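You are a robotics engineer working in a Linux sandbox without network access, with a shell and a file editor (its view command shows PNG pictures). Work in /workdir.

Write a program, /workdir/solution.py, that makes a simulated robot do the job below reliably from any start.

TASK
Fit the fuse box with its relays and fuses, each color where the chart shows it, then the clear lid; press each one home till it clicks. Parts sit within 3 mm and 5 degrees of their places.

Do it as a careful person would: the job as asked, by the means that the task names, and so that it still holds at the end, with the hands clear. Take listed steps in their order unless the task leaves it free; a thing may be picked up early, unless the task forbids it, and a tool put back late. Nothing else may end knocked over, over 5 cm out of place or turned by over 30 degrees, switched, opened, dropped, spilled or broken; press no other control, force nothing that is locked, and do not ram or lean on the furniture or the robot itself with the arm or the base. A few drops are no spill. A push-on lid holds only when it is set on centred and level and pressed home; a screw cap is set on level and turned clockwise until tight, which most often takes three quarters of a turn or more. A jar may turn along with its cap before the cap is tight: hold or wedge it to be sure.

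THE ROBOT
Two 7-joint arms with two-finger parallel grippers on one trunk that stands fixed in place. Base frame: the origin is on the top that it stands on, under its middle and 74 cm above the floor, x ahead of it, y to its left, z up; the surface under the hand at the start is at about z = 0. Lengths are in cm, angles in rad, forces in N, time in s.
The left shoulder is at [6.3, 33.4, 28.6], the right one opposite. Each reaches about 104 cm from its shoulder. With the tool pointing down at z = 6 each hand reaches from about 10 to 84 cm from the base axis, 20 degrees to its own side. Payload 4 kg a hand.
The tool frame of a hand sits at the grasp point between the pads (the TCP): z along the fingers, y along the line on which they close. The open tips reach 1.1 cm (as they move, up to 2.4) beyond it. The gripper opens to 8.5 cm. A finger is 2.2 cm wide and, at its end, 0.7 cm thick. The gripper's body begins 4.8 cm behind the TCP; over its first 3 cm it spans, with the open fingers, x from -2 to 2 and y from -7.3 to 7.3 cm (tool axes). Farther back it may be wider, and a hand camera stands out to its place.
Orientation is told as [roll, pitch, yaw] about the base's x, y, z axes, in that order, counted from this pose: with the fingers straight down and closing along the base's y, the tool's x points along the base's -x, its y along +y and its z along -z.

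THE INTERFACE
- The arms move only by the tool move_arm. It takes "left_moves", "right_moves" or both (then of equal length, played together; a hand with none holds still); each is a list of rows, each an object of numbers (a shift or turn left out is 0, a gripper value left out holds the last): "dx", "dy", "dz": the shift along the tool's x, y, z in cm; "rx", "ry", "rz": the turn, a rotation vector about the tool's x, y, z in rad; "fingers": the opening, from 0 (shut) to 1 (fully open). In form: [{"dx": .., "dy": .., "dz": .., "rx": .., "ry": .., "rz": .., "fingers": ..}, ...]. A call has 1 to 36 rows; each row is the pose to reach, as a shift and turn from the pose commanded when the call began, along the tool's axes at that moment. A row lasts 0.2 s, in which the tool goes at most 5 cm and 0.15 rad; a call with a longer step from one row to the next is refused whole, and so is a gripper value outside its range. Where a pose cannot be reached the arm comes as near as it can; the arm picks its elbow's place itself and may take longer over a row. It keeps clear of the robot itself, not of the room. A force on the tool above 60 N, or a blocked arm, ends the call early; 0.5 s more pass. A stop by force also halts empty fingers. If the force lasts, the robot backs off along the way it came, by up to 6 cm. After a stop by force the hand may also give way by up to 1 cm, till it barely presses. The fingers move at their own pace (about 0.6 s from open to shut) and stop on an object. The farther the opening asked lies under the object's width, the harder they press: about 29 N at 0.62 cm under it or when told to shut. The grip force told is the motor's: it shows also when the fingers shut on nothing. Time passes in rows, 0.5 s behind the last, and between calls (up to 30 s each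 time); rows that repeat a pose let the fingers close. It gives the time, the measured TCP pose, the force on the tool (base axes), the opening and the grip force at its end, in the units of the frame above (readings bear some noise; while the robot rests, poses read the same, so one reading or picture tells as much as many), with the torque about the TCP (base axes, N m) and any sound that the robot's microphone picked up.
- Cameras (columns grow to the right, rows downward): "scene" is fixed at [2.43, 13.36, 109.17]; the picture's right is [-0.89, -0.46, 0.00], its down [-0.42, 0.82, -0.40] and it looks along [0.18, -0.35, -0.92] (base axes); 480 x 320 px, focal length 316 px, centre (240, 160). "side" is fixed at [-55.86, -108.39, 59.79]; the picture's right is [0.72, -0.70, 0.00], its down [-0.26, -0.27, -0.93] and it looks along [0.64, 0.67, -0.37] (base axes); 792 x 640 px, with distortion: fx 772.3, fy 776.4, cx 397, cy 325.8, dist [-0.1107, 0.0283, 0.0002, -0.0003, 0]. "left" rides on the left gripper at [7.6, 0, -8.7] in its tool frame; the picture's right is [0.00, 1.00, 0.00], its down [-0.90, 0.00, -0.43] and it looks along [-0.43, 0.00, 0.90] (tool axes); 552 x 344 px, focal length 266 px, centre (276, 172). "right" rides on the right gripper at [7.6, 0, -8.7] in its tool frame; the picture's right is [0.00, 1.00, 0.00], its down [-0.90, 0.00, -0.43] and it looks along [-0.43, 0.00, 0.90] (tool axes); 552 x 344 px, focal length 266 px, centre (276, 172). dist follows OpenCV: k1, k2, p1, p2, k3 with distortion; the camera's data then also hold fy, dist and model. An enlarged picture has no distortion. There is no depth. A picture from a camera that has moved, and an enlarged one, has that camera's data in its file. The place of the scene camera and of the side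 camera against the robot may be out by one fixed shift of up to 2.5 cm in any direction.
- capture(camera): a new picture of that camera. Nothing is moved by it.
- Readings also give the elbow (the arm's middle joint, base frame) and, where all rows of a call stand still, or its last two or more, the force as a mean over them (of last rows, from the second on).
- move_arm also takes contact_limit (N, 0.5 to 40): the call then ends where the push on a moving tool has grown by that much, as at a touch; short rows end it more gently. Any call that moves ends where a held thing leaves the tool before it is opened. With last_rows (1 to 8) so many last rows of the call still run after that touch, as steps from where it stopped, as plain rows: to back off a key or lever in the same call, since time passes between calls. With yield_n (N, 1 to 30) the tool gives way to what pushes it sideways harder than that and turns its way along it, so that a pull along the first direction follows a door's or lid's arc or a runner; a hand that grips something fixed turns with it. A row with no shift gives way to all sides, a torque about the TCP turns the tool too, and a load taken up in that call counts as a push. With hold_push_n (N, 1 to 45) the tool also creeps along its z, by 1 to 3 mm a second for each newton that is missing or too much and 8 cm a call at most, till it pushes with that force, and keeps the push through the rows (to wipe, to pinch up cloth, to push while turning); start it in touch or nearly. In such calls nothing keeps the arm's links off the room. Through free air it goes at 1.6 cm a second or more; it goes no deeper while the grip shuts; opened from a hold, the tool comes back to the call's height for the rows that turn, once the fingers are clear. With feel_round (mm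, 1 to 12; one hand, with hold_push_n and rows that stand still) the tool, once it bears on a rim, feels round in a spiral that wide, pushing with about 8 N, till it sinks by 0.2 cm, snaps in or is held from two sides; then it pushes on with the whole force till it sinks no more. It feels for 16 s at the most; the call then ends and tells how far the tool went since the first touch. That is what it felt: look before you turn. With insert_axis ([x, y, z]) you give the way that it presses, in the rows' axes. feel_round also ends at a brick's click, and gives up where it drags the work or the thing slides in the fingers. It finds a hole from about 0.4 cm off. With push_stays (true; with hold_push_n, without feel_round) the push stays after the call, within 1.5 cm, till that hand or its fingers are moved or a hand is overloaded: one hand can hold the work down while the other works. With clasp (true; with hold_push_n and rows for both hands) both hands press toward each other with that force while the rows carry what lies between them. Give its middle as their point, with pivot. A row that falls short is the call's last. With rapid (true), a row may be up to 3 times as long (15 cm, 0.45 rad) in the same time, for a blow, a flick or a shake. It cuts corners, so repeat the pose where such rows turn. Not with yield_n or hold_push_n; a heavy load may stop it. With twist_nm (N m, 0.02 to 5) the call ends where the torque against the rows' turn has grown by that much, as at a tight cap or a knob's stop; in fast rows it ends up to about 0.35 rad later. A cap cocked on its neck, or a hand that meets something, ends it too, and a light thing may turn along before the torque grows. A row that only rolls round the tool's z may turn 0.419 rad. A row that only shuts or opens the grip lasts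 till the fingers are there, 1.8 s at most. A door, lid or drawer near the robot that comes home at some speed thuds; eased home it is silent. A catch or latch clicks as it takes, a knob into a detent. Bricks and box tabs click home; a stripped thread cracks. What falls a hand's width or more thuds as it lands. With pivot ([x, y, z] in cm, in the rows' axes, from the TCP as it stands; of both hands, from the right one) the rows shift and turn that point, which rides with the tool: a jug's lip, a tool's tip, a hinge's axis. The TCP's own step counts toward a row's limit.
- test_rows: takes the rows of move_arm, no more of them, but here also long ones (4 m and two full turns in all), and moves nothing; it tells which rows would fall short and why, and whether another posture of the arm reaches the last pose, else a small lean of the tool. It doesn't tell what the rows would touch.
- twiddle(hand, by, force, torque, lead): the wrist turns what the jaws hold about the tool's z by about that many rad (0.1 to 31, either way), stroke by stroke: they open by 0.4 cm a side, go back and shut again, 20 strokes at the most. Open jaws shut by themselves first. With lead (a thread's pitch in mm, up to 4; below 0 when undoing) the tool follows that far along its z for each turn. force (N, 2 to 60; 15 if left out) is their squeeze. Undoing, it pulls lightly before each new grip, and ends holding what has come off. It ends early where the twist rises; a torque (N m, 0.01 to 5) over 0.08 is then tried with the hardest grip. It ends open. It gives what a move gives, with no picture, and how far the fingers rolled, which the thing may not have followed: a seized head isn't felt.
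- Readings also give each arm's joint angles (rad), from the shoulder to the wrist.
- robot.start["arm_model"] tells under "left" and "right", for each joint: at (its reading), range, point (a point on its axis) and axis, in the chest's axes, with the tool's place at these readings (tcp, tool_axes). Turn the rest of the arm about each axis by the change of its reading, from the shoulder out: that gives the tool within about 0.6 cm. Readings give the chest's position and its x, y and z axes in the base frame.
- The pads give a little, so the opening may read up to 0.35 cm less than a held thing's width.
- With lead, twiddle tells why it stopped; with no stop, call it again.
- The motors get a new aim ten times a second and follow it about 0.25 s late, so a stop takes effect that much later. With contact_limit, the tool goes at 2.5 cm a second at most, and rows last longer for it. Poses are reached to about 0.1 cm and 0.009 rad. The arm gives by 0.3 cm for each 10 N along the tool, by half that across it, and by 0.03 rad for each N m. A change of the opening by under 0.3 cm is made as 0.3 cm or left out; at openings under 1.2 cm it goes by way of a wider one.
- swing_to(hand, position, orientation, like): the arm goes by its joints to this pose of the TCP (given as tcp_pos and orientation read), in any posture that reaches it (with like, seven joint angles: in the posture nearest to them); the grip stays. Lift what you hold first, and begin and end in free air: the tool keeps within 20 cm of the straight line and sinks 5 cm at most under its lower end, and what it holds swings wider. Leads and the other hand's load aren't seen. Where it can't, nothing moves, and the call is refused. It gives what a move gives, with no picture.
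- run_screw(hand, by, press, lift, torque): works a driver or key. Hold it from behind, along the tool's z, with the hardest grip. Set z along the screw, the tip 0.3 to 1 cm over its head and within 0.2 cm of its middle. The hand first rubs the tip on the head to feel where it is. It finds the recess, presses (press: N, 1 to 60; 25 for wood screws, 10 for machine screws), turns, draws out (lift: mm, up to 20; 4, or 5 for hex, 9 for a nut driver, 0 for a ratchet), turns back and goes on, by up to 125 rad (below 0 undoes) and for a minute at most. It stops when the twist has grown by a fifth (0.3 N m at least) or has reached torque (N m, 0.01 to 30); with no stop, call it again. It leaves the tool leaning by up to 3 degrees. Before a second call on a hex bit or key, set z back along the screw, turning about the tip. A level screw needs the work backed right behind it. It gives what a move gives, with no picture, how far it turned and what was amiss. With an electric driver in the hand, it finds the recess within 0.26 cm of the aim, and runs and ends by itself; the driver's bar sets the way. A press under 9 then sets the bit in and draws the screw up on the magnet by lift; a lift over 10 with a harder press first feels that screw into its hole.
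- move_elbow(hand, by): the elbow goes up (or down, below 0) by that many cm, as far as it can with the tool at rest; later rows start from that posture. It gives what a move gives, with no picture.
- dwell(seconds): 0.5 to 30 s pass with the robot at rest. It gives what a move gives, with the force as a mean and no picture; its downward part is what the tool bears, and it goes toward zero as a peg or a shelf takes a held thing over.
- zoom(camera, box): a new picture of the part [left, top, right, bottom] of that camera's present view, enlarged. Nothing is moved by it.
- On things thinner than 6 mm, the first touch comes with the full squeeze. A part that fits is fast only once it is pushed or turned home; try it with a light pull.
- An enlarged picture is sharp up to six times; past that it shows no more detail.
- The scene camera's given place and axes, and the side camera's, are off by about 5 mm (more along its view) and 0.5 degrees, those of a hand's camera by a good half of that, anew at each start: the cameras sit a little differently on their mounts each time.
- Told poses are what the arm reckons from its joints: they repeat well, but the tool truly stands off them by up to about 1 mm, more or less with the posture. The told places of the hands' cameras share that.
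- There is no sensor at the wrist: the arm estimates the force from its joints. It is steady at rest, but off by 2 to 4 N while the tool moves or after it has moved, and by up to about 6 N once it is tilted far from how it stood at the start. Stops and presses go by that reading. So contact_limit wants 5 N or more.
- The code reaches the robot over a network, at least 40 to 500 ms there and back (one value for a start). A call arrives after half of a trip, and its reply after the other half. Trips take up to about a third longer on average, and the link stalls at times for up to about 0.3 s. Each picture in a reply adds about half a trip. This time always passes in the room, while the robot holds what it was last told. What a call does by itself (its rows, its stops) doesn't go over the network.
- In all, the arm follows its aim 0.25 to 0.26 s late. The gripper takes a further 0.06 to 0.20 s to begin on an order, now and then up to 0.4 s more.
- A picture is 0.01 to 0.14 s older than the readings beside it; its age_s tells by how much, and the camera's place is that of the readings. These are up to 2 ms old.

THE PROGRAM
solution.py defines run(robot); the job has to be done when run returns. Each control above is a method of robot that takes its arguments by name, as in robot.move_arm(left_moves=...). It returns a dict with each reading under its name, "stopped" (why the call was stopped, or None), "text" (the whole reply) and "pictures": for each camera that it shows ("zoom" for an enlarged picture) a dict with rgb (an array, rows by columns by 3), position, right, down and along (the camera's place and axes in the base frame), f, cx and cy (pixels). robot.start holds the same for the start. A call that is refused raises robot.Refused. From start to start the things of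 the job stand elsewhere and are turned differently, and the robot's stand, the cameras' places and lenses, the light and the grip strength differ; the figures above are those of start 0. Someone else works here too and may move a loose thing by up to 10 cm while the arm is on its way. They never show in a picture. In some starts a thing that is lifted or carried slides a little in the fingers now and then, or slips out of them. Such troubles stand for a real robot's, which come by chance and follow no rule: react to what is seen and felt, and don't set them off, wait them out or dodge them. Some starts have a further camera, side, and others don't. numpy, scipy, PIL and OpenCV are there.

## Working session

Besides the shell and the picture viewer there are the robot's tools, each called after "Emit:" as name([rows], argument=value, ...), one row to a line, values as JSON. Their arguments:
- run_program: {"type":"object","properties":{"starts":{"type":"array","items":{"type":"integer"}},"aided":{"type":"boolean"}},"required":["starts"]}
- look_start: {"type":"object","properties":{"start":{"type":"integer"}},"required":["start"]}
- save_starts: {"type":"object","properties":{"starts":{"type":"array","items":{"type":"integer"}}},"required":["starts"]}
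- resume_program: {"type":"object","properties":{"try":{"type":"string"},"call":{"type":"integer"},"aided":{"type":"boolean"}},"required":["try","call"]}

Start 0 reads:
time_s: 0.0
left_tcp_pos: [54.11, -5.07, 34.48]
left_orientation: [0.0, 0.0, 0.0]
left_contact_force: [0.0, 0.0, 0.0]
left_ft_torque: [0.0, 0.0, 0.0]
left_width: 8.52
left_grasp_force: 0.1
left_joint angles: [0.611, 0.843, -0.255, 0.461, 0.197, 1.848, 2.414]
left_elbow: [32.0, 15.49, 56.7]
right_tcp_pos: [35.32, -51.79, 35.93]
right_orientation: [0.0, 0.0, 0.0]
right_contact_force: [0.0, 0.0, 0.0]
right_ft_torque: [0.0, 0.0, 0.0]
right_width: 8.52
right_grasp_force: 0.1
right_joint angles: [-0.197, 0.08, 0.417, 1.613, -0.033, 1.456, -2.525]
right_elbow: [9.41, -34.3, 70.48]
chest position: [-0.0, -0.0, 28.58]
chest axes: [[1.0, 0.0, 0.0], [0.0, 1.0, 0.0], [0.0, 0.0, 1.0]]
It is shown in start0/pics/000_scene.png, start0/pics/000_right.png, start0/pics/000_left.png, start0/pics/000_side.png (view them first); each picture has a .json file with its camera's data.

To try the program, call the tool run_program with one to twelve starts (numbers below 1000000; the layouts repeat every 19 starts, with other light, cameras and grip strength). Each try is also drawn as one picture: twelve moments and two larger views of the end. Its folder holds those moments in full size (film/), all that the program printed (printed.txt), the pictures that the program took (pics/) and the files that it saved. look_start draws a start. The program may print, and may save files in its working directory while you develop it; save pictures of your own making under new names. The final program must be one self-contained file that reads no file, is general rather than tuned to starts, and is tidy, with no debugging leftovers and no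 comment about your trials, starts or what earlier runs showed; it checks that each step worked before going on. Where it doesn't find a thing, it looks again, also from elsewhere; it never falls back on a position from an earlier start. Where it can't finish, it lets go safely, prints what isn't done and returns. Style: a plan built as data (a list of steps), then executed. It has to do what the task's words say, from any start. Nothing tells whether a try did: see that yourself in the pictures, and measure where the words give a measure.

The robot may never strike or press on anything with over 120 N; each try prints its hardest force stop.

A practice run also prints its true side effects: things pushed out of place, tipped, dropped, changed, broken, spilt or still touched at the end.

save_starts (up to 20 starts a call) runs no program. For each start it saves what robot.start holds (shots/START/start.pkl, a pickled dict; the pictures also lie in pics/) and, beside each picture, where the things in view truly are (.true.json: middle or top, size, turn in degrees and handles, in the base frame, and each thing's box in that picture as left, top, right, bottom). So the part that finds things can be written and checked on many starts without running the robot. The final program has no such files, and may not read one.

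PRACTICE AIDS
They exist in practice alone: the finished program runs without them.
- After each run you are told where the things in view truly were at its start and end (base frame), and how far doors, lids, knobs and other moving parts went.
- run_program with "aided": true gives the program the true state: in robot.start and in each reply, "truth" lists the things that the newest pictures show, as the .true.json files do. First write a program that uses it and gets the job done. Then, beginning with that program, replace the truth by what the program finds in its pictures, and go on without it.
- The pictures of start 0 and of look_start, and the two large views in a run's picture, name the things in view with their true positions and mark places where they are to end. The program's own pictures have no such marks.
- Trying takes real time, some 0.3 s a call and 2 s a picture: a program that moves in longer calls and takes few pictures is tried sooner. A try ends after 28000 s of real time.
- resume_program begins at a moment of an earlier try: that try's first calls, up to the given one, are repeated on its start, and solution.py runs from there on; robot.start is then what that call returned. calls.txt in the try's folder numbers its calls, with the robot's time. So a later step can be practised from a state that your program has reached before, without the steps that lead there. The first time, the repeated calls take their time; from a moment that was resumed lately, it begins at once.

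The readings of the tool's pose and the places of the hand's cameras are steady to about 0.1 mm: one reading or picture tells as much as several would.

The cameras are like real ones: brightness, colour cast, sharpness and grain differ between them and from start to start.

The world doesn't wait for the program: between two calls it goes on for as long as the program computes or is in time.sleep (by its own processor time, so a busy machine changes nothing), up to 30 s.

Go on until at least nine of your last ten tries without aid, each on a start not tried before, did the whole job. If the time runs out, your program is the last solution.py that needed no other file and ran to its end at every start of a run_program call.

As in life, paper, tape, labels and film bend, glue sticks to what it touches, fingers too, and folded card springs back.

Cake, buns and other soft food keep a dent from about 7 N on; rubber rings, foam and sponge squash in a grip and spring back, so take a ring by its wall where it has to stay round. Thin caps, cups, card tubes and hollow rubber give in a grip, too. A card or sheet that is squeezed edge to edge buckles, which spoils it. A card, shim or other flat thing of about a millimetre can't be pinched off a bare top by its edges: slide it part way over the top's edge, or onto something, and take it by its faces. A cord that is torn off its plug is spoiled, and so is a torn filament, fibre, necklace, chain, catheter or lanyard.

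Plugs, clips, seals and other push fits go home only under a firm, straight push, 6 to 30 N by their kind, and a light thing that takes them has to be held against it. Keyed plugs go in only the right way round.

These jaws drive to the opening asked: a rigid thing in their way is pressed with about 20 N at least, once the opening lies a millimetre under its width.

```bash
cd /workdir; ls -laR . | head -50; cat start0/pics/*.json; nproc; python3 -V; python3 -c "import cv2, scipy, numpy; print(cv2.__version__, scipy.__version__, numpy.__version__)"
```

```text
.:
total 16
drwxr-xr-x  4 agent agent 4096 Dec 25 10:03 .
drwxr-xr-x 22 root  root  4096 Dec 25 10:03 ..
drwxr-xr-x  2 agent agent 4096 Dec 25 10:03 pics
drwxr-xr-x  3 agent agent 4096 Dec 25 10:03 start0

./pics:
total 8
drwxr-xr-x 2 agent agent 4096 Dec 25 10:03 .
drwxr-xr-x 4 agent agent 4096 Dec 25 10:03 ..

./start0:
total 12
drwxr-xr-x 3 agent agent 4096 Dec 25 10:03 .
drwxr-xr-x 4 agent agent 4096 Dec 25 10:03 ..
drwxr-xr-x 2 agent agent 4096 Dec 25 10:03 pics

./start0/pics:
total 1512
drwxr-xr-x 2 agent agent   4096 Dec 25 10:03 .
drwxr-xr-x 3 agent agent   4096 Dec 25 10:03 ..
-rw-r--r-- 1 agent agent    191 Jan  1  1970 000_left.json
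-rw-r--r-- 1 agent agent 285666 Jan  1  1970 000_left.png
-rw-r--r-- 1 agent agent    193 Jan  1  1970 000_right.json
-rw-r--r-- 1 agent agent 236554 Jan  1  1970 000_right.png
-rw-r--r-- 1 agent agent    196 Jan  1  1970 000_scene.json
-rw-r--r-- 1 agent agent 221329 Jan  1  1970 000_scene.png
-rw-r--r-- 1 agent agent    277 Jan  1  1970 000_side.json
-rw-r--r-- 1 agent agent 773995 Jan  1  1970 000_side.png
{"position": [46.44, -5.09, 43.17], "right": [0.0001, 1.0, 0.001], "down": [0.9032, -0.0005, 0.4292], "along": [0.4292, 0.0008, -0.9032], "f": 266.0, "cx": 276.0, "cy": 172.0, "age_s": 0.048}{"position": [27.68, -51.89, 44.57], "right": [0.0005, 1.0, 0.0009], "down": [0.9035, -0.0007, 0.4288], "along": [0.4288, 0.0006, -0.9035], "f": 266.0, "cx": 276.0, "cy": 172.0, "age_s": 0.051}{"position": [2.43, 13.36, 109.17], "right": [-0.8884, -0.4591, 0.0], "down": [-0.4216, 0.8158, -0.3958], "along": [0.1817, -0.3517, -0.9183], "f": 315.8, "cx": 240.0, "cy": 160.0, "age_s": 0.055}{"position": [-55.86, -108.39, 59.79], "right": [0.7189, -0.6951, 0.0], "down": [-0.2604, -0.2693, -0.9272], "along": [0.6445, 0.6665, -0.3746], "f": 772.3, "cx": 397.0, "cy": 325.8, "fy": 776.4, "dist": [-0.1107, 0.0283, 0.0002, -0.0003, 0], "model": "radial", "age_s": 0.033}2
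Python 3.13.15
4.12.0 1.16.1 2.3.5
```

View /workdir/start0/pics/000_scene.png

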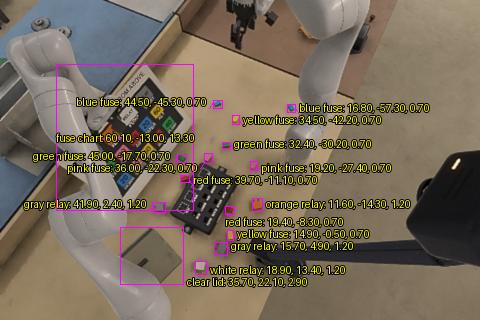

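View /workdir/start0/pics/000_right.png

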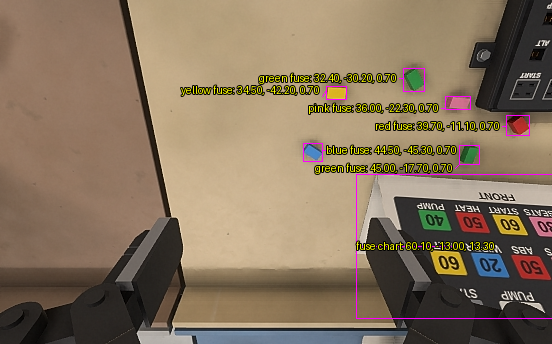

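View /workdir/start0/pics/000_left.png

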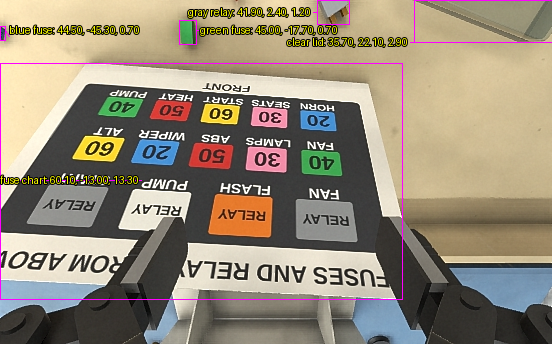

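View /workdir/start0/pics/000_side.png

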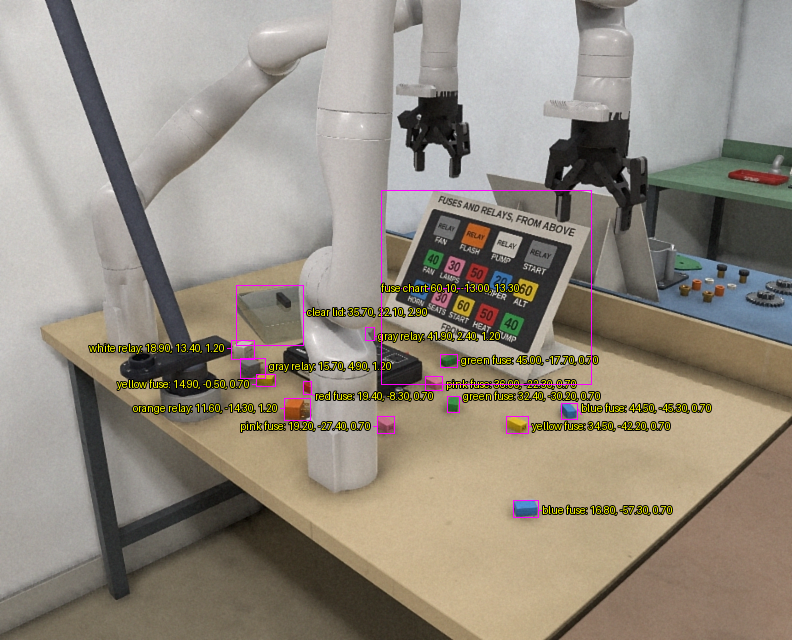

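Emit:
save_starts(starts=[0,1,2,3,4,5,6,7,8,9,10,11,12,13,14,15,16,17,18])

```text
shots/0: start.pkl, pics/000_scene.true.json, pics/000_right.true.json, pics/000_left.true.json, pics/000_side.true.json
shots/1: start.pkl, pics/000_scene.true.json, pics/000_right.true.json, pics/000_left.true.json, pics/000_side.true.json
shots/2: start.pkl, pics/000_scene.true.json, pics/000_right.true.json, pics/000_left.true.json, pics/000_side.true.json
shots/3: start.pkl, pics/000_scene.true.json, pics/000_right.true.json, pics/000_left.true.json, pics/000_side.true.json
shots/4: start.pkl, pics/000_scene.true.json, pics/000_right.true.json, pics/000_left.true.json, pics/000_side.true.json
shots/5: start.pkl, pics/000_scene.true.json, pics/000_right.true.json, pics/000_left.true.json, pics/000_side.true.json
shots/6: start.pkl, pics/000_scene.true.json, pics/000_right.true.json, pics/000_left.true.json, pics/000_side.true.json
shots/7: start.pkl, pics/000_scene.true.json, pics/000_right.true.json, pics/000_left.true.json, pics/000_side.true.json
shots/8: start.pkl, pics/000_scene.true.json, pics/000_right.true.json, pics/000_left.true.json, pics/000_side.true.json
shots/9: start.pkl, pics/000_scene.true.json, pics/000_right.true.json, pics/000_left.true.json, pics/000_side.true.json
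shots/10: start.pkl, pics/000_scene.true.json, pics/000_right.true.json, pics/000_left.true.json, pics/000_side.true.json
shots/11: start.pkl, pics/000_scene.true.json, pics/000_right.true.json, pics/000_left.true.json, pics/000_side.true.json
shots/12: start.pkl, pics/000_scene.true.json, pics/000_right.true.json, pics/000_left.true.json, pics/000_side.true.json
shots/13: start.pkl, pics/000_scene.true.json, pics/000_right.true.json, pics/000_left.true.json, pics/000_side.true.json
shots/14: start.pkl, pics/000_scene.true.json, pics/000_right.true.json, pics/000_left.true.json, pics/000_side.true.json
shots/15: start.pkl, pics/000_scene.true.json, pics/000_right.true.json, pics/000_left.true.json, pics/000_side.true.json
shots/16: start.pkl, pics/000_scene.true.json, pics/000_right.true.json, pics/000_left.true.json, pics/000_side.true.json
shots/17: start.pkl, pics/000_scene.true.json, pics/000_right.true.json, pics/000_left.true.json, pics/000_side.true.json
shots/18: start.pkl, pics/000_scene.true.json, pics/000_right.true.json, pics/000_left.true.json, pics/000_side.true.json
```

```bash
cd /workdir; ls -R shots/0; cat shots/0/pics/000_scene.true.json; python3 -c "
import pickle
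d=pickle.load(open('shots/0/start.pkl','rb'))
for k,v in d.items():
    if k=='pictures':
        for c,p in v.items(): print(c,{a:(b if a!='rgb' else b.shape) for a,b in p.items()})
    else: print(repr(k),repr(v))
"
```

```text
shots/0:
pics
start.pkl

shots/0/pics:
000_left.json
000_left.png
000_left.true.json
000_right.json
000_right.png
000_right.true.json
000_scene.json
000_scene.png
000_scene.true.json
000_side.json
000_side.png
000_side.true.json
{"time_s": 0.0, "things": [{"name": "green fuse", "centre": [32.4, -30.2, 0.7], "size": [1.7, 1.4, 2.9], "yaw": 127.0, "tilt": 90, "foot_top_z": [0.0, 1.4], "box": [222, 142, 230, 148]}, {"name": "pink fuse", "centre": [36.0, -22.3, 0.7], "size": [1.7, 1.4, 2.9], "yaw": 175.0, "tilt": 90, "foot_top_z": [0.0, 1.4], "box": [204, 153, 212, 163]}, {"name": "red fuse", "centre": [19.4, -8.3, 0.7], "size": [1.7, 1.4, 2.9], "yaw": 96.0, "tilt": 90, "foot_top_z": [0.0, 1.4], "box": [225, 206, 234, 214]}, {"name": "blue fuse", "centre": [16.8, -57.3, 0.7], "size": [1.7, 1.4, 2.9], "yaw": -128.0, "tilt": 90, "foot_top_z": [0.0, 1.4], "box": [287, 104, 295, 112]}, {"name": "yellow fuse", "centre": [14.9, -0.5, 0.7], "size": [1.7, 1.4, 2.9], "yaw": 38.0, "tilt": 90, "foot_top_z": [0.0, 1.4], "box": [227, 230, 233, 240]}, {"name": "blue fuse", "centre": [44.5, -45.3, 0.7], "size": [1.7, 1.4, 2.9], "yaw": 147.0, "tilt": 90, "foot_top_z": [0.0, 1.4], "box": [213, 100, 222, 108]}, {"name": "pink fuse", "centre": [19.2, -27.4, 0.7], "size": [1.7, 1.4, 2.9], "yaw": -5.0, "tilt": 90, "foot_top_z": [0.0, 1.4], "box": [250, 161, 257, 170]}, {"name": "yellow fuse", "centre": [34.5, -42.2, 0.7], "size": [1.7, 1.4, 2.9], "yaw": -2.0, "tilt": 90, "foot_top_z": [0.0, 1.4], "box": [232, 115, 239, 124]}, {"name": "red fuse", "centre": [39.7, -11.1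, 0.7], "size": [1.7, 1.4, 2.9], "yaw": -45.0, "tilt": 90, "foot_top_z": [0.0, 1.4], "box": [180, 175, 189, 182]}, {"name": "green fuse", "centre": [45.0, -17.7, 0.7], "size": [1.7, 1.4, 2.9], "yaw": -94.0, "tilt": 90, "foot_top_z": [0.0, 1.4], "box": [177, 154, 186, 162]}, {"name": "gray relay", "centre": [15.7, 4.9, 1.2], "size": [3.0, 2.4, 3.6], "yaw": -90.0, "tilt": 90, "foot_top_z": [0.0, 2.4], "box": [214, 242, 227, 255]}, {"name": "orange relay", "centre": [11.6, -14.3, 1.2], "size": [3.0, 2.4, 3.6], "yaw": -142.0, "tilt": 90, "foot_top_z": [0.0, 2.4], "box": [252, 198, 262, 211]}, {"name": "white relay", "centre": [18.9, 13.4, 1.2], "size": [3.0, 2.4, 3.6], "yaw": 20.0, "tilt": 90, "foot_top_z": [0.0, 2.4], "box": [195, 261, 206, 274]}, {"name": "gray relay", "centre": [41.9, 2.4, 1.2], "size": [3.0, 2.4, 3.6], "yaw": -59.0, "tilt": 90, "foot_top_z": [0.0, 2.4], "box": [153, 202, 165, 212]}, {"name": "clear lid", "centre": [35.7, 22.1, 2.9], "size": [21.6, 15.6, 5.8], "yaw": -107.0, "tilt": 0, "foot_top_z": [0.0, 5.8], "box": [120, 227, 183, 284]}, {"name": "fuse chart", "centre": [60.1, -13.0, 13.3], "size": [42.0, 19.3, 26.5], "yaw": -94.0, "tilt": 0, "foot_top_z": [0.0, 26.5], "box": [56, 64, 193, 210]}]}'stopped' None
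'text' 'time_s: 0.0\nleft_tcp_pos: [54.11, -5.07, 34.48]\nleft_orientation: [0.0, 0.0, 0.0]\nleft_contact_force: [0.0, 0.0, 0.0]\nleft_ft_torque: [0.0, 0.0, 0.0]\nleft_width: 8.52\nleft_grasp_force: 0.1\nleft_joint angles: [0.611, 0.843, -0.255, 0.461, 0.197, 1.848, 2.414]\nleft_elbow: [32.0, 15.49, 56.7]\nright_tcp_pos: [35.32, -51.79, 35.93]\nright_orientation: [0.0, 0.0, 0.0]\nright_contact_force: [0.0, 0.0, 0.0]\nright_ft_torque: [0.0, 0.0, 0.0]\nright_width: 8.52\nright_grasp_force: 0.1\nright_joint angles: [-0.197, 0.08, 0.417, 1.613, -0.033, 1.456, -2.525]\nright_elbow: [9.41, -34.3, 70.48]\nchest position: [-0.0, -0.0, 28.58]\nchest axes: [[1.0, 0.0, 0.0], [0.0, 1.0, 0.0], [0.0, 0.0, 1.0]]'
'time_s' 0.0
'left_tcp_pos' [54.11, -5.07, 34.48]
'left_orientation' [0.0, 0.0, 0.0]
'left_contact_force' [0.0, 0.0, 0.0]
'left_ft_torque' [0.0, 0.0, 0.0]
'left_width' 8.52
'left_grasp_force' 0.1
'left_joint angles' [0.611, 0.843, -0.255, 0.461, 0.197, 1.848, 2.414]
'left_elbow' [32.0, 15.49, 56.7]
'right_tcp_pos' [35.32, -51.79, 35.93]
'right_orientation' [0.0, 0.0, 0.0]
'right_contact_force' [0.0, 0.0, 0.0]
'right_ft_torque' [0.0, 0.0, 0.0]
'right_width' 8.52
'right_grasp_force' 0.1
'right_joint angles' [-0.197, 0.08, 0.417, 1.613, -0.033, 1.456, -2.525]
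'right_elbow' [9.41, -34.3, 70.48]
'chest position' [-0.0, -0.0, 28.58]
'chest axes' [[1.0, 0.0, 0.0], [0.0, 1.0, 0.0], [0.0, 0.0, 1.0]]
scene {'position': array([  2.43,  13.36, 109.17]), 'right': array([-0.8884, -0.4591,  0.    ]), 'down': array([-0.4216,  0.8158, -0.3958]), 'along': array([ 0.1817, -0.3517, -0.9183]), 'f': 315.8, 'cx': 240.0, 'cy': 160.0, 'age_s': 0.055, 'rgb': (320, 480, 3)}
right {'position': array([ 27.68, -51.89,  44.57]), 'right': array([5.e-04, 1.e+00, 9.e-04]), 'down': array([ 9.035e-01, -7.000e-04,  4.288e-01]), 'along': array([ 4.288e-01,  6.000e-04, -9.035e-01]), 'f': 266.0, 'cx': 276.0, 'cy': 172.0, 'age_s': 0.051, 'rgb': (344, 552, 3)}
left {'position': array([46.44, -5.09, 43.17]), 'right': array([1.e-04, 1.e+00, 1.e-03]), 'down': array([ 9.032e-01, -5.000e-04,  4.292e-01]), 'along': array([ 4.292e-01,  8.000e-04, -9.032e-01]), 'f': 266.0, 'cx': 276.0, 'cy': 172.0, 'age_s': 0.048, 'rgb': (344, 552, 3)}
side {'position': array([ -55.86, -108.39,   59.79]), 'right': array([ 0.7189, -0.6951,  0.    ]), 'down': array([-0.2604, -0.2693, -0.9272]), 'along': array([ 0.6445,  0.6665, -0.3746]), 'f': 772.3, 'cx': 397.0, 'cy': 325.8, 'fy': 776.4, 'dist': array([-0.1107,  0.0283,  0.0002, -0.0003,  0.    ]), 'model': 'radial', 'age_s': 0.033, 'rgb': (640, 792, 3)}
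'arm_model' {'left': {'at': [0.61069, 0.84387, -0.25482, 0.46042, 0.19722, 1.84848, 2.41379], 'range': [[-3.05433, 3.05433], [-2.19911, 2.19911], [-3.05433, 3.05433], [0.03491, 2.53073], [-3.05433, 3.05433], [-2.04204, 2.04204], [-3.05433, 3.05433]], 'point': [[6.0, 33.0, -12.83], [6.31, 33.44, 0.0], [19.55, 24.95, 13.99], [31.99, 15.49, 28.09], [46.52, 1.72, 33.93], [54.12, -5.07, 36.83], [54.11, -5.08, 20.08]], 'axis': [[0.0, 0.0, -1.0], [0.5734, 0.8193, 0.0], [0.6121, -0.4284, 0.6646], [0.6922, 0.6967, -0.1884], [0.7183, -0.6394, 0.2742], [0.6649, 0.7469, 0.0], [0.0002, -0.0001, -1.0]], 'slides': [False, False, False, False, False, False, False], 'tcp': [54.11, -5.08, 5.88], 'tool_axes': [[-1.0, -0.0005, -0.0002], [-0.0005, 1.0, -0.0001], [0.0002, -0.0001, -1.0]]}, 'right': {'at': [-0.19687, 0.08029, 0.41644, 1.61234, -0.03246, 1.45595, -2.52549], 'range': [[-3.05433, 3.05433], [-2.19911, 2.19911], [-3.05433, 3.05433], [0.03491, 2.53073], [-3.05433, 3.05433], [-2.04204, 2.04204], [-3.05433, 3.05433]], 'point': [[6.0, -33.0, -12.83], [5.89, -33.53, 0.0], [7.43, -34.48, 20.97], [9.45, -34.29, 41.92], [26.71, -45.73, 39.51], [35.31, -51.79, 38.3], [35.32, -51.78, 21.55]], 'axis': [[0.0, 0.0, 1.0], [0.1955, 0.9807, 0.0], [-0.0787, 0.0157, -0.9968], [0.5743, 0.818, -0.0325], [-0.8109, 0.5738, 0.1146], [0.5776, 0.8163, -0.0002], [0.0001, 0.0001, 1.0]], 'slides': [False, False, False, False, False, False, False], 'tcp': [35.32, -51.78, 7.35], 'tool_axes': [[-1.0, -0.0002, 0.0001], [-0.0002, 1.0, -0.0001], [-0.0001, -0.0001, -1.0]]}}
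```

```bash
cd /workdir; cat > ov.py <<'E'
import pickle,json,numpy as np,cv2,glob
ims=[]
for s in range(19):
    d=pickle.load(open(f'shots/{s}/start.pkl','rb'))
    th={}
    for c in d['pictures']:
        for t in json.load(open(f'shots/{s}/pics/000_{c}.true.json'))['things']:
            th[(t['name'],tuple(t['centre']))]=t
    print('==',s,d['left_tcp_pos'],d['right_tcp_pos'],d['left_orientation'],d['chest position'],d['arm_model']['left']['point'][0],d['arm_model']['right']['point'][0],{c:(p['rgb'].shape[:2],p['f'],'dist' in p) for c,p in d['pictures'].items()},d['pictures']['scene']['position'])
    for k,t in sorted(th.items()):
        print('   ',t['name'],t['centre'],t['size'],t['yaw'],t['tilt'],{a:b for a,b in t.items() if a not in('name','centre','size','yaw','tilt','box','foot_top_z')})
E
python3 ov.py > ov.txt; grep == ov.txt; sed -n 18,120p ov.txt
```

```text
== 0 [54.11, -5.07, 34.48] [35.32, -51.79, 35.93] [0.0, 0.0, 0.0] [-0.0, -0.0, 28.58] [6.0, 33.0, -12.83] [6.0, -33.0, -12.83] {'scene': ((320, 480), 315.8, False), 'right': ((344, 552), 266.0, False), 'left': ((344, 552), 266.0, False), 'side': ((640, 792), 772.3, True)} [  2.43  13.36 109.17]
== 1 [37.65, -0.22, 25.62] [45.85, -48.44, 29.24] [0.002, 0.0, 0.001] [0.01, 0.01, 28.58] [6.0, 33.0, -12.83] [6.0, -33.0, -12.83] {'scene': ((320, 480), 288.0, False), 'right': ((344, 552), 266.0, False), 'left': ((344, 552), 266.0, False), 'side': ((640, 792), 772.3, True)} [  4.29   9.07 103.5 ]
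== 2 [48.62, 24.29, 30.27] [44.61, -11.15, 27.04] [0.0, 0.0, 0.0] [-0.01, -0.0, 28.58] [6.0, 33.0, -12.83] [6.0, -33.0, -12.83] {'scene': ((320, 480), 418.8, False), 'right': ((344, 552), 266.0, False), 'left': ((344, 552), 266.0, False), 'side': ((640, 792), 691.4, True)} [ -5.71  14.38 108.89]
== 3 [48.96, 39.44, 28.21] [37.52, -3.26, 28.81] [0.0, 0.0, 0.0] [0.02, 0.0, 28.6] [6.0, 33.0, -12.83] [6.0, -33.0, -12.83] {'scene': ((320, 480), 343.7, False), 'right': ((344, 552), 266.0, False), 'left': ((344, 552), 266.0, False), 'side': ((640, 792), 650.6, True)} [ 71.57  40.85 107.4 ]
== 4 [47.49, 38.28, 27.56] [36.55, -8.56, 33.26] [0.002, 0.0, 0.0] [-0.02, 0.0, 28.59] [6.0, 33.0, -12.83] [6.0, -33.0, -12.83] {'scene': ((320, 480), 375.8, False), 'right': ((344, 552), 266.0, False), 'left': ((344, 552), 266.0, False), 'side': ((640, 792), 708.1, True)} [  1.36  11.67 110.72]
== 5 [40.91, 20.95, 34.55] [42.68, -17.23, 34.23] [0.0, 0.0, 0.0] [0.01, 0.01, 28.57] [6.0, 33.0, -12.83] [6.0, -33.0, -12.83] {'scene': ((320, 480), 379.0, False), 'right': ((344, 552), 266.0, False), 'left': ((344, 552), 266.0, False), 'side': ((640, 792), 772.3, True)} [ 94.92  31.67 132.78]
== 6 [37.3, -4.54, 27.8] [45.78, -48.73, 31.76] [0.0, 0.002, 0.0] [-0.02, -0.0, 28.59] [6.0, 33.0, -12.83] [6.0, -33.0, -12.83] {'scene': ((320, 480), 439.6, False), 'right': ((344, 552), 266.0, False), 'left': ((344, 552), 266.0, False), 'side': ((640, 792), 601.1, True)} [  1.89  -1.88 148.01]
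== 7 [37.35, -4.74, 27.6] [47.47, -48.86, 35.3] [0.0, -0.002, 0.0] [-0.0, -0.01, 28.58] [6.0, 33.0, -12.83] [6.0, -33.0, -12.83] {'scene': ((320, 480), 237.0, False), 'right': ((344, 552), 266.0, False), 'left': ((344, 552), 266.0, False), 'side': ((640, 792), 635.3, True)} [-9.05 -1.35 77.65]
== 8 [54.38, 36.56, 27.74] [45.06, -8.75, 31.68] [0.0, -0.002, 0.0] [-0.0, -0.0, 28.58] [6.0, 33.0, -12.83] [6.0, -33.0, -12.83] {'scene': ((320, 480), 332.2, False), 'right': ((344, 552), 266.0, False), 'left': ((344, 552), 266.0, False), 'side': ((640, 792), 665.2, True)} [ 70.56  32.44 108.95]
== 9 [47.48, 26.47, 27.67] [43.35, -15.53, 34.66] [0.0, -0.002, 0.002] [-0.01, 0.02, 28.6] [6.0, 33.0, -12.83] [6.0, -33.0, -12.83] {'scene': ((320, 480), 412.5, False), 'right': ((344, 552), 266.0, False), 'left': ((344, 552), 266.0, False), 'side': ((640, 792), 634.8, True)} [ 34.23  25.21 106.7 ]
== 10 [43.17, 33.04, 32.84] [37.19, -5.66, 35.12] [0.0, -0.002, 0.002] [0.0, -0.0, 28.6] [6.0, 33.0, -12.83] [6.0, -33.0, -12.83] {'scene': ((320, 480), 396.0, False), 'right': ((344, 552), 266.0, False), 'left': ((344, 552), 266.0, False), 'side': ((640, 792), 653.0, True)} [ 97.5   38.3  140.66]
== 11 [44.89, 30.66, 28.86] [44.1, -13.08, 30.37] [0.0, -0.004, 0.0] [-0.01, -0.02, 28.6] [6.0, 33.0, -12.83] [6.0, -33.0, -12.83] {'scene': ((320, 480), 414.0, False), 'right': ((344, 552), 266.0, False), 'left': ((344, 552), 266.0, False), 'side': ((640, 792), 652.7, True)} [ 47.28  41.99 140.6 ]
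== 12 [47.59, 39.55, 26.18] [37.51, -3.17, 34.69] [0.0, 0.002, 0.002] [-0.02, 0.02, 28.59] [6.0, 33.0, -12.83] [6.0, -33.0, -12.83] {'scene': ((320, 480), 310.5, False), 'right': ((344, 552), 266.0, False), 'left': ((344, 552), 266.0, False), 'side': ((640, 792), 772.3, True)} [ 51.84  30.42 109.31]
== 13 [54.23, 2.81, 34.33] [45.36, -42.24, 31.04] [0.0, 0.0, 0.0] [-0.0, -0.0, 28.57] [6.0, 33.0, -12.83] [6.0, -33.0, -12.83] {'scene': ((320, 480), 439.6, False), 'right': ((344, 552), 266.0, False), 'left': ((344, 552), 266.0, False), 'side': ((640, 792), 625.8, True)} [-10.62   9.66 109.68]
== 14 [48.65, 39.56, 33.17] [36.83, -7.68, 34.69] [0.0, 0.0, 0.0] [0.01, -0.01, 28.56] [6.0, 33.0, -12.83] [6.0, -33.0, -12.83] {'scene': ((320, 480), 402.7, False), 'right': ((344, 552), 266.0, False), 'left': ((344, 552), 266.0, False), 'side': ((640, 792), 618.2, True)} [ 90.48  37.67 143.37]
== 15 [48.88, 35.38, 25.71] [37.4, -4.11, 34.95] [0.0, 0.0, 0.002] [0.01, -0.01, 28.58] [6.0, 33.0, -12.83] [6.0, -33.0, -12.83] {'scene': ((320, 480), 428.9, False), 'right': ((344, 552), 266.0, False), 'left': ((344, 552), 266.0, False), 'side': ((640, 792), 772.3, True)} [ -2.15  -0.52 114.51]
== 16 [54.34, -1.52, 32.75] [40.55, -47.84, 27.43] [0.0, 0.0, 0.002] [-0.0, 0.0, 28.58] [6.0, 33.0, -12.83] [6.0, -33.0, -12.83] {'scene': ((320, 480), 385.8, False), 'right': ((344, 552), 266.0, False), 'left': ((344, 552), 266.0, False), 'side': ((640, 792), 772.3, True)} [  3.73  -1.84 110.53]
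== 17 [53.76, 7.85, 32.76] [41.51, -41.07, 35.7] [0.0, 0.0, 0.0] [-0.0, -0.01, 28.58] [6.0, 33.0, -12.83] [6.0, -33.0, -12.83] {'scene': ((320, 480), 380.2, False), 'right': ((344, 552), 266.0, False), 'left': ((344, 552), 266.0, False), 'side': ((640, 792), 586.9, True)} [ -8.43  18.31 107.8 ]
== 18 [45.91, 2.8, 36.0] [40.23, -36.46, 33.48] [-0.002, 0.0, 0.001] [0.01, 0.0, 28.59] [6.0, 33.0, -12.83] [6.0, -33.0, -12.83] {'scene': ((320, 480), 362.5, False), 'right': ((344, 552), 266.0, False), 'left': ((344, 552), 266.0, False), 'side': ((640, 792), 772.3, True)} [ -1.28 -11.25 106.29]
== 1 [37.65, -0.22, 25.62] [45.85, -48.44, 29.24] [0.002, 0.0, 0.001] [0.01, 0.01, 28.58] [6.0, 33.0, -12.83] [6.0, -33.0, -12.83] {'scene': ((320, 480), 288.0, False), 'right': ((344, 552), 266.0, False), 'left': ((344, 552), 266.0, False), 'side': ((640, 792), 772.3, True)} [  4.29   9.07 103.5 ]
    blue fuse [32.8, -34.9, 0.7] [1.7, 1.4, 2.9] 170.0 90 {}
    blue fuse [40.5, -47.6, 0.7] [1.7, 1.4, 2.9] 118.0 90 {}
    clear lid [39.6, 17.2, 2.9] [21.6, 15.6, 5.8] -95.0 0 {}
    fuse chart [48.2, -17.8, 13.3] [42.0, 19.3, 26.5] -93.0 0 {}
    gray relay [2.3, 17.6, 1.2] [3.0, 2.4, 3.6] 20.0 90 {}
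    gray relay [7.1, 8.0, 1.2] [3.0, 2.4, 3.6] -105.0 90 {}
    green fuse [24.0, -48.6, 0.7] [1.7, 1.4, 2.9] -20.0 90 {}
    green fuse [31.1, -54.9, 0.7] [1.7, 1.4, 2.9] 69.0 90 {}
    orange relay [12.1, -15.2, 1.2] [3.0, 2.4, 3.6] -30.0 90 {}
    pink fuse [2.3, -21.5, 0.7] [1.7, 1.4, 2.9] -64.0 90 {}
    pink fuse [19.6, -36.4, 0.7] [1.7, 1.4, 2.9] 43.0 90 {}
    red fuse [20.9, -41.7, 0.7] [1.7, 1.4, 2.9] -61.0 90 {}
    red fuse [28.9, -27.5, 0.7] [1.7, 1.4, 2.9] 75.0 90 {}
    white relay [17.0, 21.9, 1.2] [3.0, 2.4, 3.6] 124.0 90 {}
    yellow fuse [14.8, -20.4, 0.7] [1.7, 1.4, 2.9] -116.0 90 {}
    yellow fuse [34.7, -10.6, 0.7] [1.7, 1.4, 2.9] 177.0 90 {}
== 2 [48.62, 24.29, 30.27] [44.61, -11.15, 27.04] [0.0, 0.0, 0.0] [-0.01, -0.0, 28.58] [6.0, 33.0, -12.83] [6.0, -33.0, -12.83] {'scene': ((320, 480), 418.8, False), 'right': ((344, 552), 266.0, False), 'left': ((344, 552), 266.0, False), 'side': ((640, 792), 691.4, True)} [ -5.71  14.38 108.89]
    blue fuse [13.3, 0.2, 0.7] [1.7, 1.4, 2.9] 152.0 90 {}
    blue fuse [21.6, -20.8, 0.7] [1.7, 1.4, 2.9] -23.0 90 {}
    clear lid [40.4, 53.1, 2.9] [21.6, 15.6, 5.8] 57.0 0 {}
    fuse chart [51.1, 11.0, 13.3] [42.0, 19.3, 26.5] -84.0 0 {}
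    gray relay [7.0, 11.2, 1.2] [3.0, 2.4, 3.6] 166.0 90 {}
    gray relay [23.3, 36.1, 1.2] [3.0, 2.4, 3.6] -16.0 90 {}
    green fuse [5.0, -7.5, 0.7] [1.7, 1.4, 2.9] -30.0 90 {}
    green fuse [28.4, -20.7, 0.7] [1.7, 1.4, 2.9] -114.0 90 {}
    orange relay [6.7, 50.1, 1.2] [3.0, 2.4, 3.6] 42.0 90 {}
    pink fuse [31.7, -2.0, 0.7] [1.7, 1.4, 2.9] 110.0 90 {}
    pink fuse [33.1, 11.7, 0.7] [1.7, 1.4, 2.9] -83.0 90 {}
    red fuse [1.8, -23.5, 0.7] [1.7, 1.4, 2.9] -37.0 90 {}
    red fuse [9.3, 5.3, 0.7] [1.7, 1.4, 2.9] 157.0 90 {}
    white relay [32.3, 35.5, 1.2] [3.0, 2.4, 3.6] -101.0 90 {}
    yellow fuse [26.2, -7.1, 0.7] [1.7, 1.4, 2.9] 169.0 90 {}
    yellow fuse [29.7, 27.9, 0.7] [1.7, 1.4, 2.9] 55.0 90 {}
== 3 [48.96, 39.44, 28.21] [37.52, -3.26, 28.81] [0.0, 0.0, 0.0] [0.02, 0.0, 28.6] [6.0, 33.0, -12.83] [6.0, -33.0, -12.83] {'scene': ((320, 480), 343.7, False), 'right': ((344, 552), 266.0, False), 'left': ((344, 552), 266.0, False), 'side': ((640, 792), 650.6, True)} [ 71.57  40.85 107.4 ]
    blue fuse [12.0, 22.5, 0.7] [1.7, 1.4, 2.9] -121.0 90 {}
    blue fuse [67.9, 12.7, 0.7] [1.7, 1.4, 2.9] 153.0 90 {}
    clear lid [82.4, -14.2, 2.9] [21.6, 15.6, 5.8] -101.0 0 {}
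    fuse chart [46.8, -21.1, 13.3] [42.0, 19.3, 26.5] 180.0 0 {}
    gray relay [53.8, -3.7, 1.2] [3.0, 2.4, 3.6] 79.0 90 {}
    gray relay [66.9, -0.9, 1.2] [3.0, 2.4, 3.6] 62.0 90 {}
    green fuse [17.8, -2.1, 0.7] [1.7, 1.4, 2.9] 113.0 90 {}
    green fuse [29.0, 22.5, 0.7] [1.7, 1.4, 2.9] -57.0 90 {}
    orange relay [74.7, 15.6, 1.2] [3.0, 2.4, 3.6] -85.0 90 {}
    pink fuse [11.6, -2.7, 0.7] [1.7, 1.4, 2.9] -152.0 90 {}
    pink fuse [33.6, 8.5, 0.7] [1.7, 1.4, 2.9] 22.0 90 {}
    red fuse [10.2, 5.5, 0.7] [1.7, 1.4, 2.9] 149.0 90 {}
    red fuse [38.4, 24.2, 0.7] [1.7, 1.4, 2.9] -114.0 90 {}
    white relay [72.8, 28.6, 1.2] [3.0, 2.4, 3.6] -161.0 90 {}
    yellow fuse [29.2, 10.6, 0.7] [1.7, 1.4, 2.9] 37.0 90 {}
    yellow fuse [43.4, -4.4, 0.7] [1.7, 1.4, 2.9] 114.0 90 {}
== 4 [47.49, 38.28, 27.56] [36.55, -8.56, 33.26] [0.002, 0.0, 0.0] [-0.02, 0.0, 28.59] [6.0, 33.0, -12.83] [6.0, -33.0, -12.83] {'scene': ((320, 480), 375.8, False), 'right': ((344, 552), 266.0, False), 'left': ((344, 552), 266.0, False), 'side': ((640, 792), 708.1, True)} [  1.36  11.67 110.72]
    blue fuse [39.1, 4.8, 0.7] [1.7, 1.4, 2.9] -50.0 90 {}
    blue fuse [39.4, -16.1, 0.7] [1.7, 1.4, 2.9] -16.0 90 {}
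    clear lid [50.3, 61.1, 2.9] [21.6, 15.6, 5.8] -124.0 0 {}
    fuse chart [58.7, 22.7, 13.3] [42.0, 19.3, 26.5] -88.0 0 {}
    gray relay [22.7, 49.6, 1.2] [3.0, 2.4, 3.6] 125.0 90 {}
    gray relay [25.8, 61.6, 1.2] [3.0, 2.4, 3.6] -53.0 90 {}
    green fuse [16.0, 16.9, 0.7] [1.7, 1.4, 2.9] 54.0 90 {}
    green fuse [28.6, -21.5, 0.7] [1.7, 1.4, 2.9] 86.0 90 {}
    orange relay [12.4, 64.5, 1.2] [3.0, 2.4, 3.6] 141.0 90 {}
    pink fuse [26.0, -3.8, 0.7] [1.7, 1.4, 2.9] 96.0 90 {}
    pink fuse [40.3, 10.2, 0.7] [1.7, 1.4, 2.9] 110.0 90 {}
    red fuse [14.3, 6.8, 0.7] [1.7, 1.4, 2.9] -2.0 90 {}
    red fuse [34.0, -6.3, 0.7] [1.7, 1.4, 2.9] 48.0 90 {}
    white relay [16.8, 27.0, 1.2] [3.0, 2.4, 3.6] 34.0 90 {}
    yellow fuse [18.5, 10.6, 0.7] [1.7, 1.4, 2.9] 92.0 90 {}
    yellow fuse [23.3, 12.5, 0.7] [1.7, 1.4, 2.9] -110.0 90 {}
== 5 [40.91, 20.95, 34.55] [42.68, -17.23, 34.23] [0.0, 0.0, 0.0] [0.01, 0.01, 28.57] [6.0, 33.0, -12.83] [6.0, -33.0, -12.83] {'scene': ((320, 480), 379.0, False), 'right': ((344, 552), 266.0, False), 'left': ((344, 552), 266.0, False), 'side': ((640, 792), 772.3, True)} [ 94.92  31.67 132.78]
    blue fuse [15.0, -7.9, 0.7] [1.7, 1.4, 2.9] 144.0 90 {}
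    blue fuse [34.9, 1.6, 0.7] [1.7, 1.4, 2.9] 25.0 90 {}
    clear lid [76.3, 2.2, 2.9] [21.6, 15.6, 5.8] -93.0 0 {}
    fuse chart [46.2, -28.6, 13.3] [42.0, 19.3, 26.5] 168.0 0 {}
    gray relay [61.2, 32.4, 1.2] [3.0, 2.4, 3.6] -101.0 90 {}
    gray relay [89.5, 19.9, 1.2] [3.0, 2.4, 3.6] 31.0 90 {}
    green fuse [26.3, 3.7, 0.7] [1.7, 1.4, 2.9] -38.0 90 {}
    orange relay [88.1, 12.5, 1.2] [3.0, 2.4, 3.6] 178.0 90 {}
    pink fuse [38.8, 12.8, 0.7] [1.7, 1.4, 2.9] -61.0 90 {}
    pink fuse [52.2, 15.7, 0.7] [1.7, 1.4, 2.9] -97.0 90 {}
    red fuse [33.7, 12.7, 0.7] [1.7, 1.4, 2.9] 171.0 90 {}
    red fuse [62.1, 17.8, 0.7] [1.7, 1.4, 2.9] 84.0 90 {}
    white relay [90.1, -5.6, 1.2] [3.0, 2.4, 3.6] 122.0 90 {}
    yellow fuse [15.7, 0.2, 0.7] [1.7, 1.4, 2.9] 100.0 90 {}
    yellow fuse [34.4, -11.7, 0.7] [1.7, 1.4, 2.9] 86.0 90 {}
== 6 [37.3, -4.54, 27.8] [45.78, -48.73, 31.76] [0.0, 0.002, 0.0] [-0.02, -0.0, 28.59] [6.0, 33.0, -12.83] [6.0, -33.0, -12.83] {'scene': ((320, 480), 439.6, False), 'right': ((344, 552), 266.0, False), 'left': ((344, 552), 266.0, False), 'side': ((640, 792), 601.1, True)} [  1.89  -1.88 148.01]
    blue fuse [7.2, 12.0, 0.7] [1.7, 1.4, 2.9] -69.0 90 {}
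    blue fuse [22.1, -26.9, 0.7] [1.7, 1.4, 2.9] -170.0 90 {}
    clear lid [43.0, 33.5, 2.9] [21.6, 15.6, 5.8] 144.0 0 {}
    fuse chart [54.5, -9.0, 13.3] [42.0, 19.3, 26.5] -76.0 0 {}
    gray relay [13.7, 2.7, 1.2] [3.0, 2.4, 3.6] -16.0 90 {}
    gray relay [32.1, 16.6, 1.2] [3.0, 2.4, 3.6] 60.0 90 {}
    green fuse [15.7, -11.3, 0.7] [1.7, 1.4, 2.9] 131.0 90 {}
    green fuse [33.1, -17.6, 0.7] [1.7, 1.4, 2.9] -148.0 90 {}
    orange relay [13.9, 11.5, 1.2] [3.0, 2.4, 3.6] 98.0 90 {}
    pink fuse [26.0, -14.7, 0.7] [1.7, 1.4, 2.9] -15.0 90 {}
    pink fuse [31.3, -33.9, 0.7] [1.7, 1.4, 2.9] -166.0 90 {}
    red fuse [4.3, -9.5, 0.7] [1.7, 1.4, 2.9] -83.0 90 {}
    red fuse [36.2, 0.1, 0.7] [1.7, 1.4, 2.9] -179.0 90 {}
    white relay [6.5, 20.0, 1.2] [3.0, 2.4, 3.6] -15.0 90 {}
    yellow fuse [-1.5, -11.1, 0.7] [1.7, 1.4, 2.9] -118.0 90 {}
    yellow fuse [25.0, -19.5, 0.7] [1.7, 1.4, 2.9] 65.0 90 {}
== 7 [37.35, -4.74, 27.6] [47.47, -48.86, 35.3] [0.0, -0.002, 0.0] [-0.0, -0.01, 28.58] [6.0, 33.0, -12.83] [6.0, -33.0, -12.83] {'scene': ((320, 480), 237.0, False), 'right': ((344, 552), 266.0, False), 'left': ((344, 552), 266.0, False), 'side': ((640, 792), 635.3, True)} [-9.05 -1.35 77.65]
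    blue fuse [7.2, -46.3, 0.7] [1.7, 1.4, 2.9] 99.0 90 {}
```

```bash
cd /workdir; cat > mont.py <<'E'
import pickle,json,numpy as np,cv2,glob
def mont(ims,cols):
    h=max(i.shape[0] for i in ims); w=max(i.shape[1] for i in ims)
    rows=(len(ims)+cols-1)//cols
    o=np.zeros((rows*h,cols*w,3),np.uint8)
    for k,i in enumerate(ims):
        o[k//cols*h:k//cols*h+i.shape[0],k%cols*w:k%cols*w+i.shape[1]]=i
    return o
if __name__=='__main__':
  for cam in ['scene','side','left','right']:
    ims=[]
    for s in range(19):
        d=pickle.load(open(f'shots/{s}/start.pkl','rb'))
        im=d['pictures'][cam]['rgb'][:,:,::-1].copy()
        cv2.putText(im,str(s),(5,25),0,0.9,(0,255,255),2)
        ims.append(im)
    if cam=='side':
        for k in range(4): cv2.imwrite(f'pics/m_{cam}{k}.png',mont(ims[k*6:k*6+6],3)) if ims[k*6:k*6+6] else None
    else:
        cv2.imwrite(f'pics/m_{cam}0.png',mont(ims[:12],4));cv2.imwrite(f'pics/m_{cam}1.png',mont(ims[12:],4))
E
python3 mont.py; ls pics
```

```text
m_left0.png
m_left1.png
m_right0.png
m_right1.png
m_scene0.png
m_scene1.png
m_side0.png
m_side1.png
m_side2.png
m_side3.png
```

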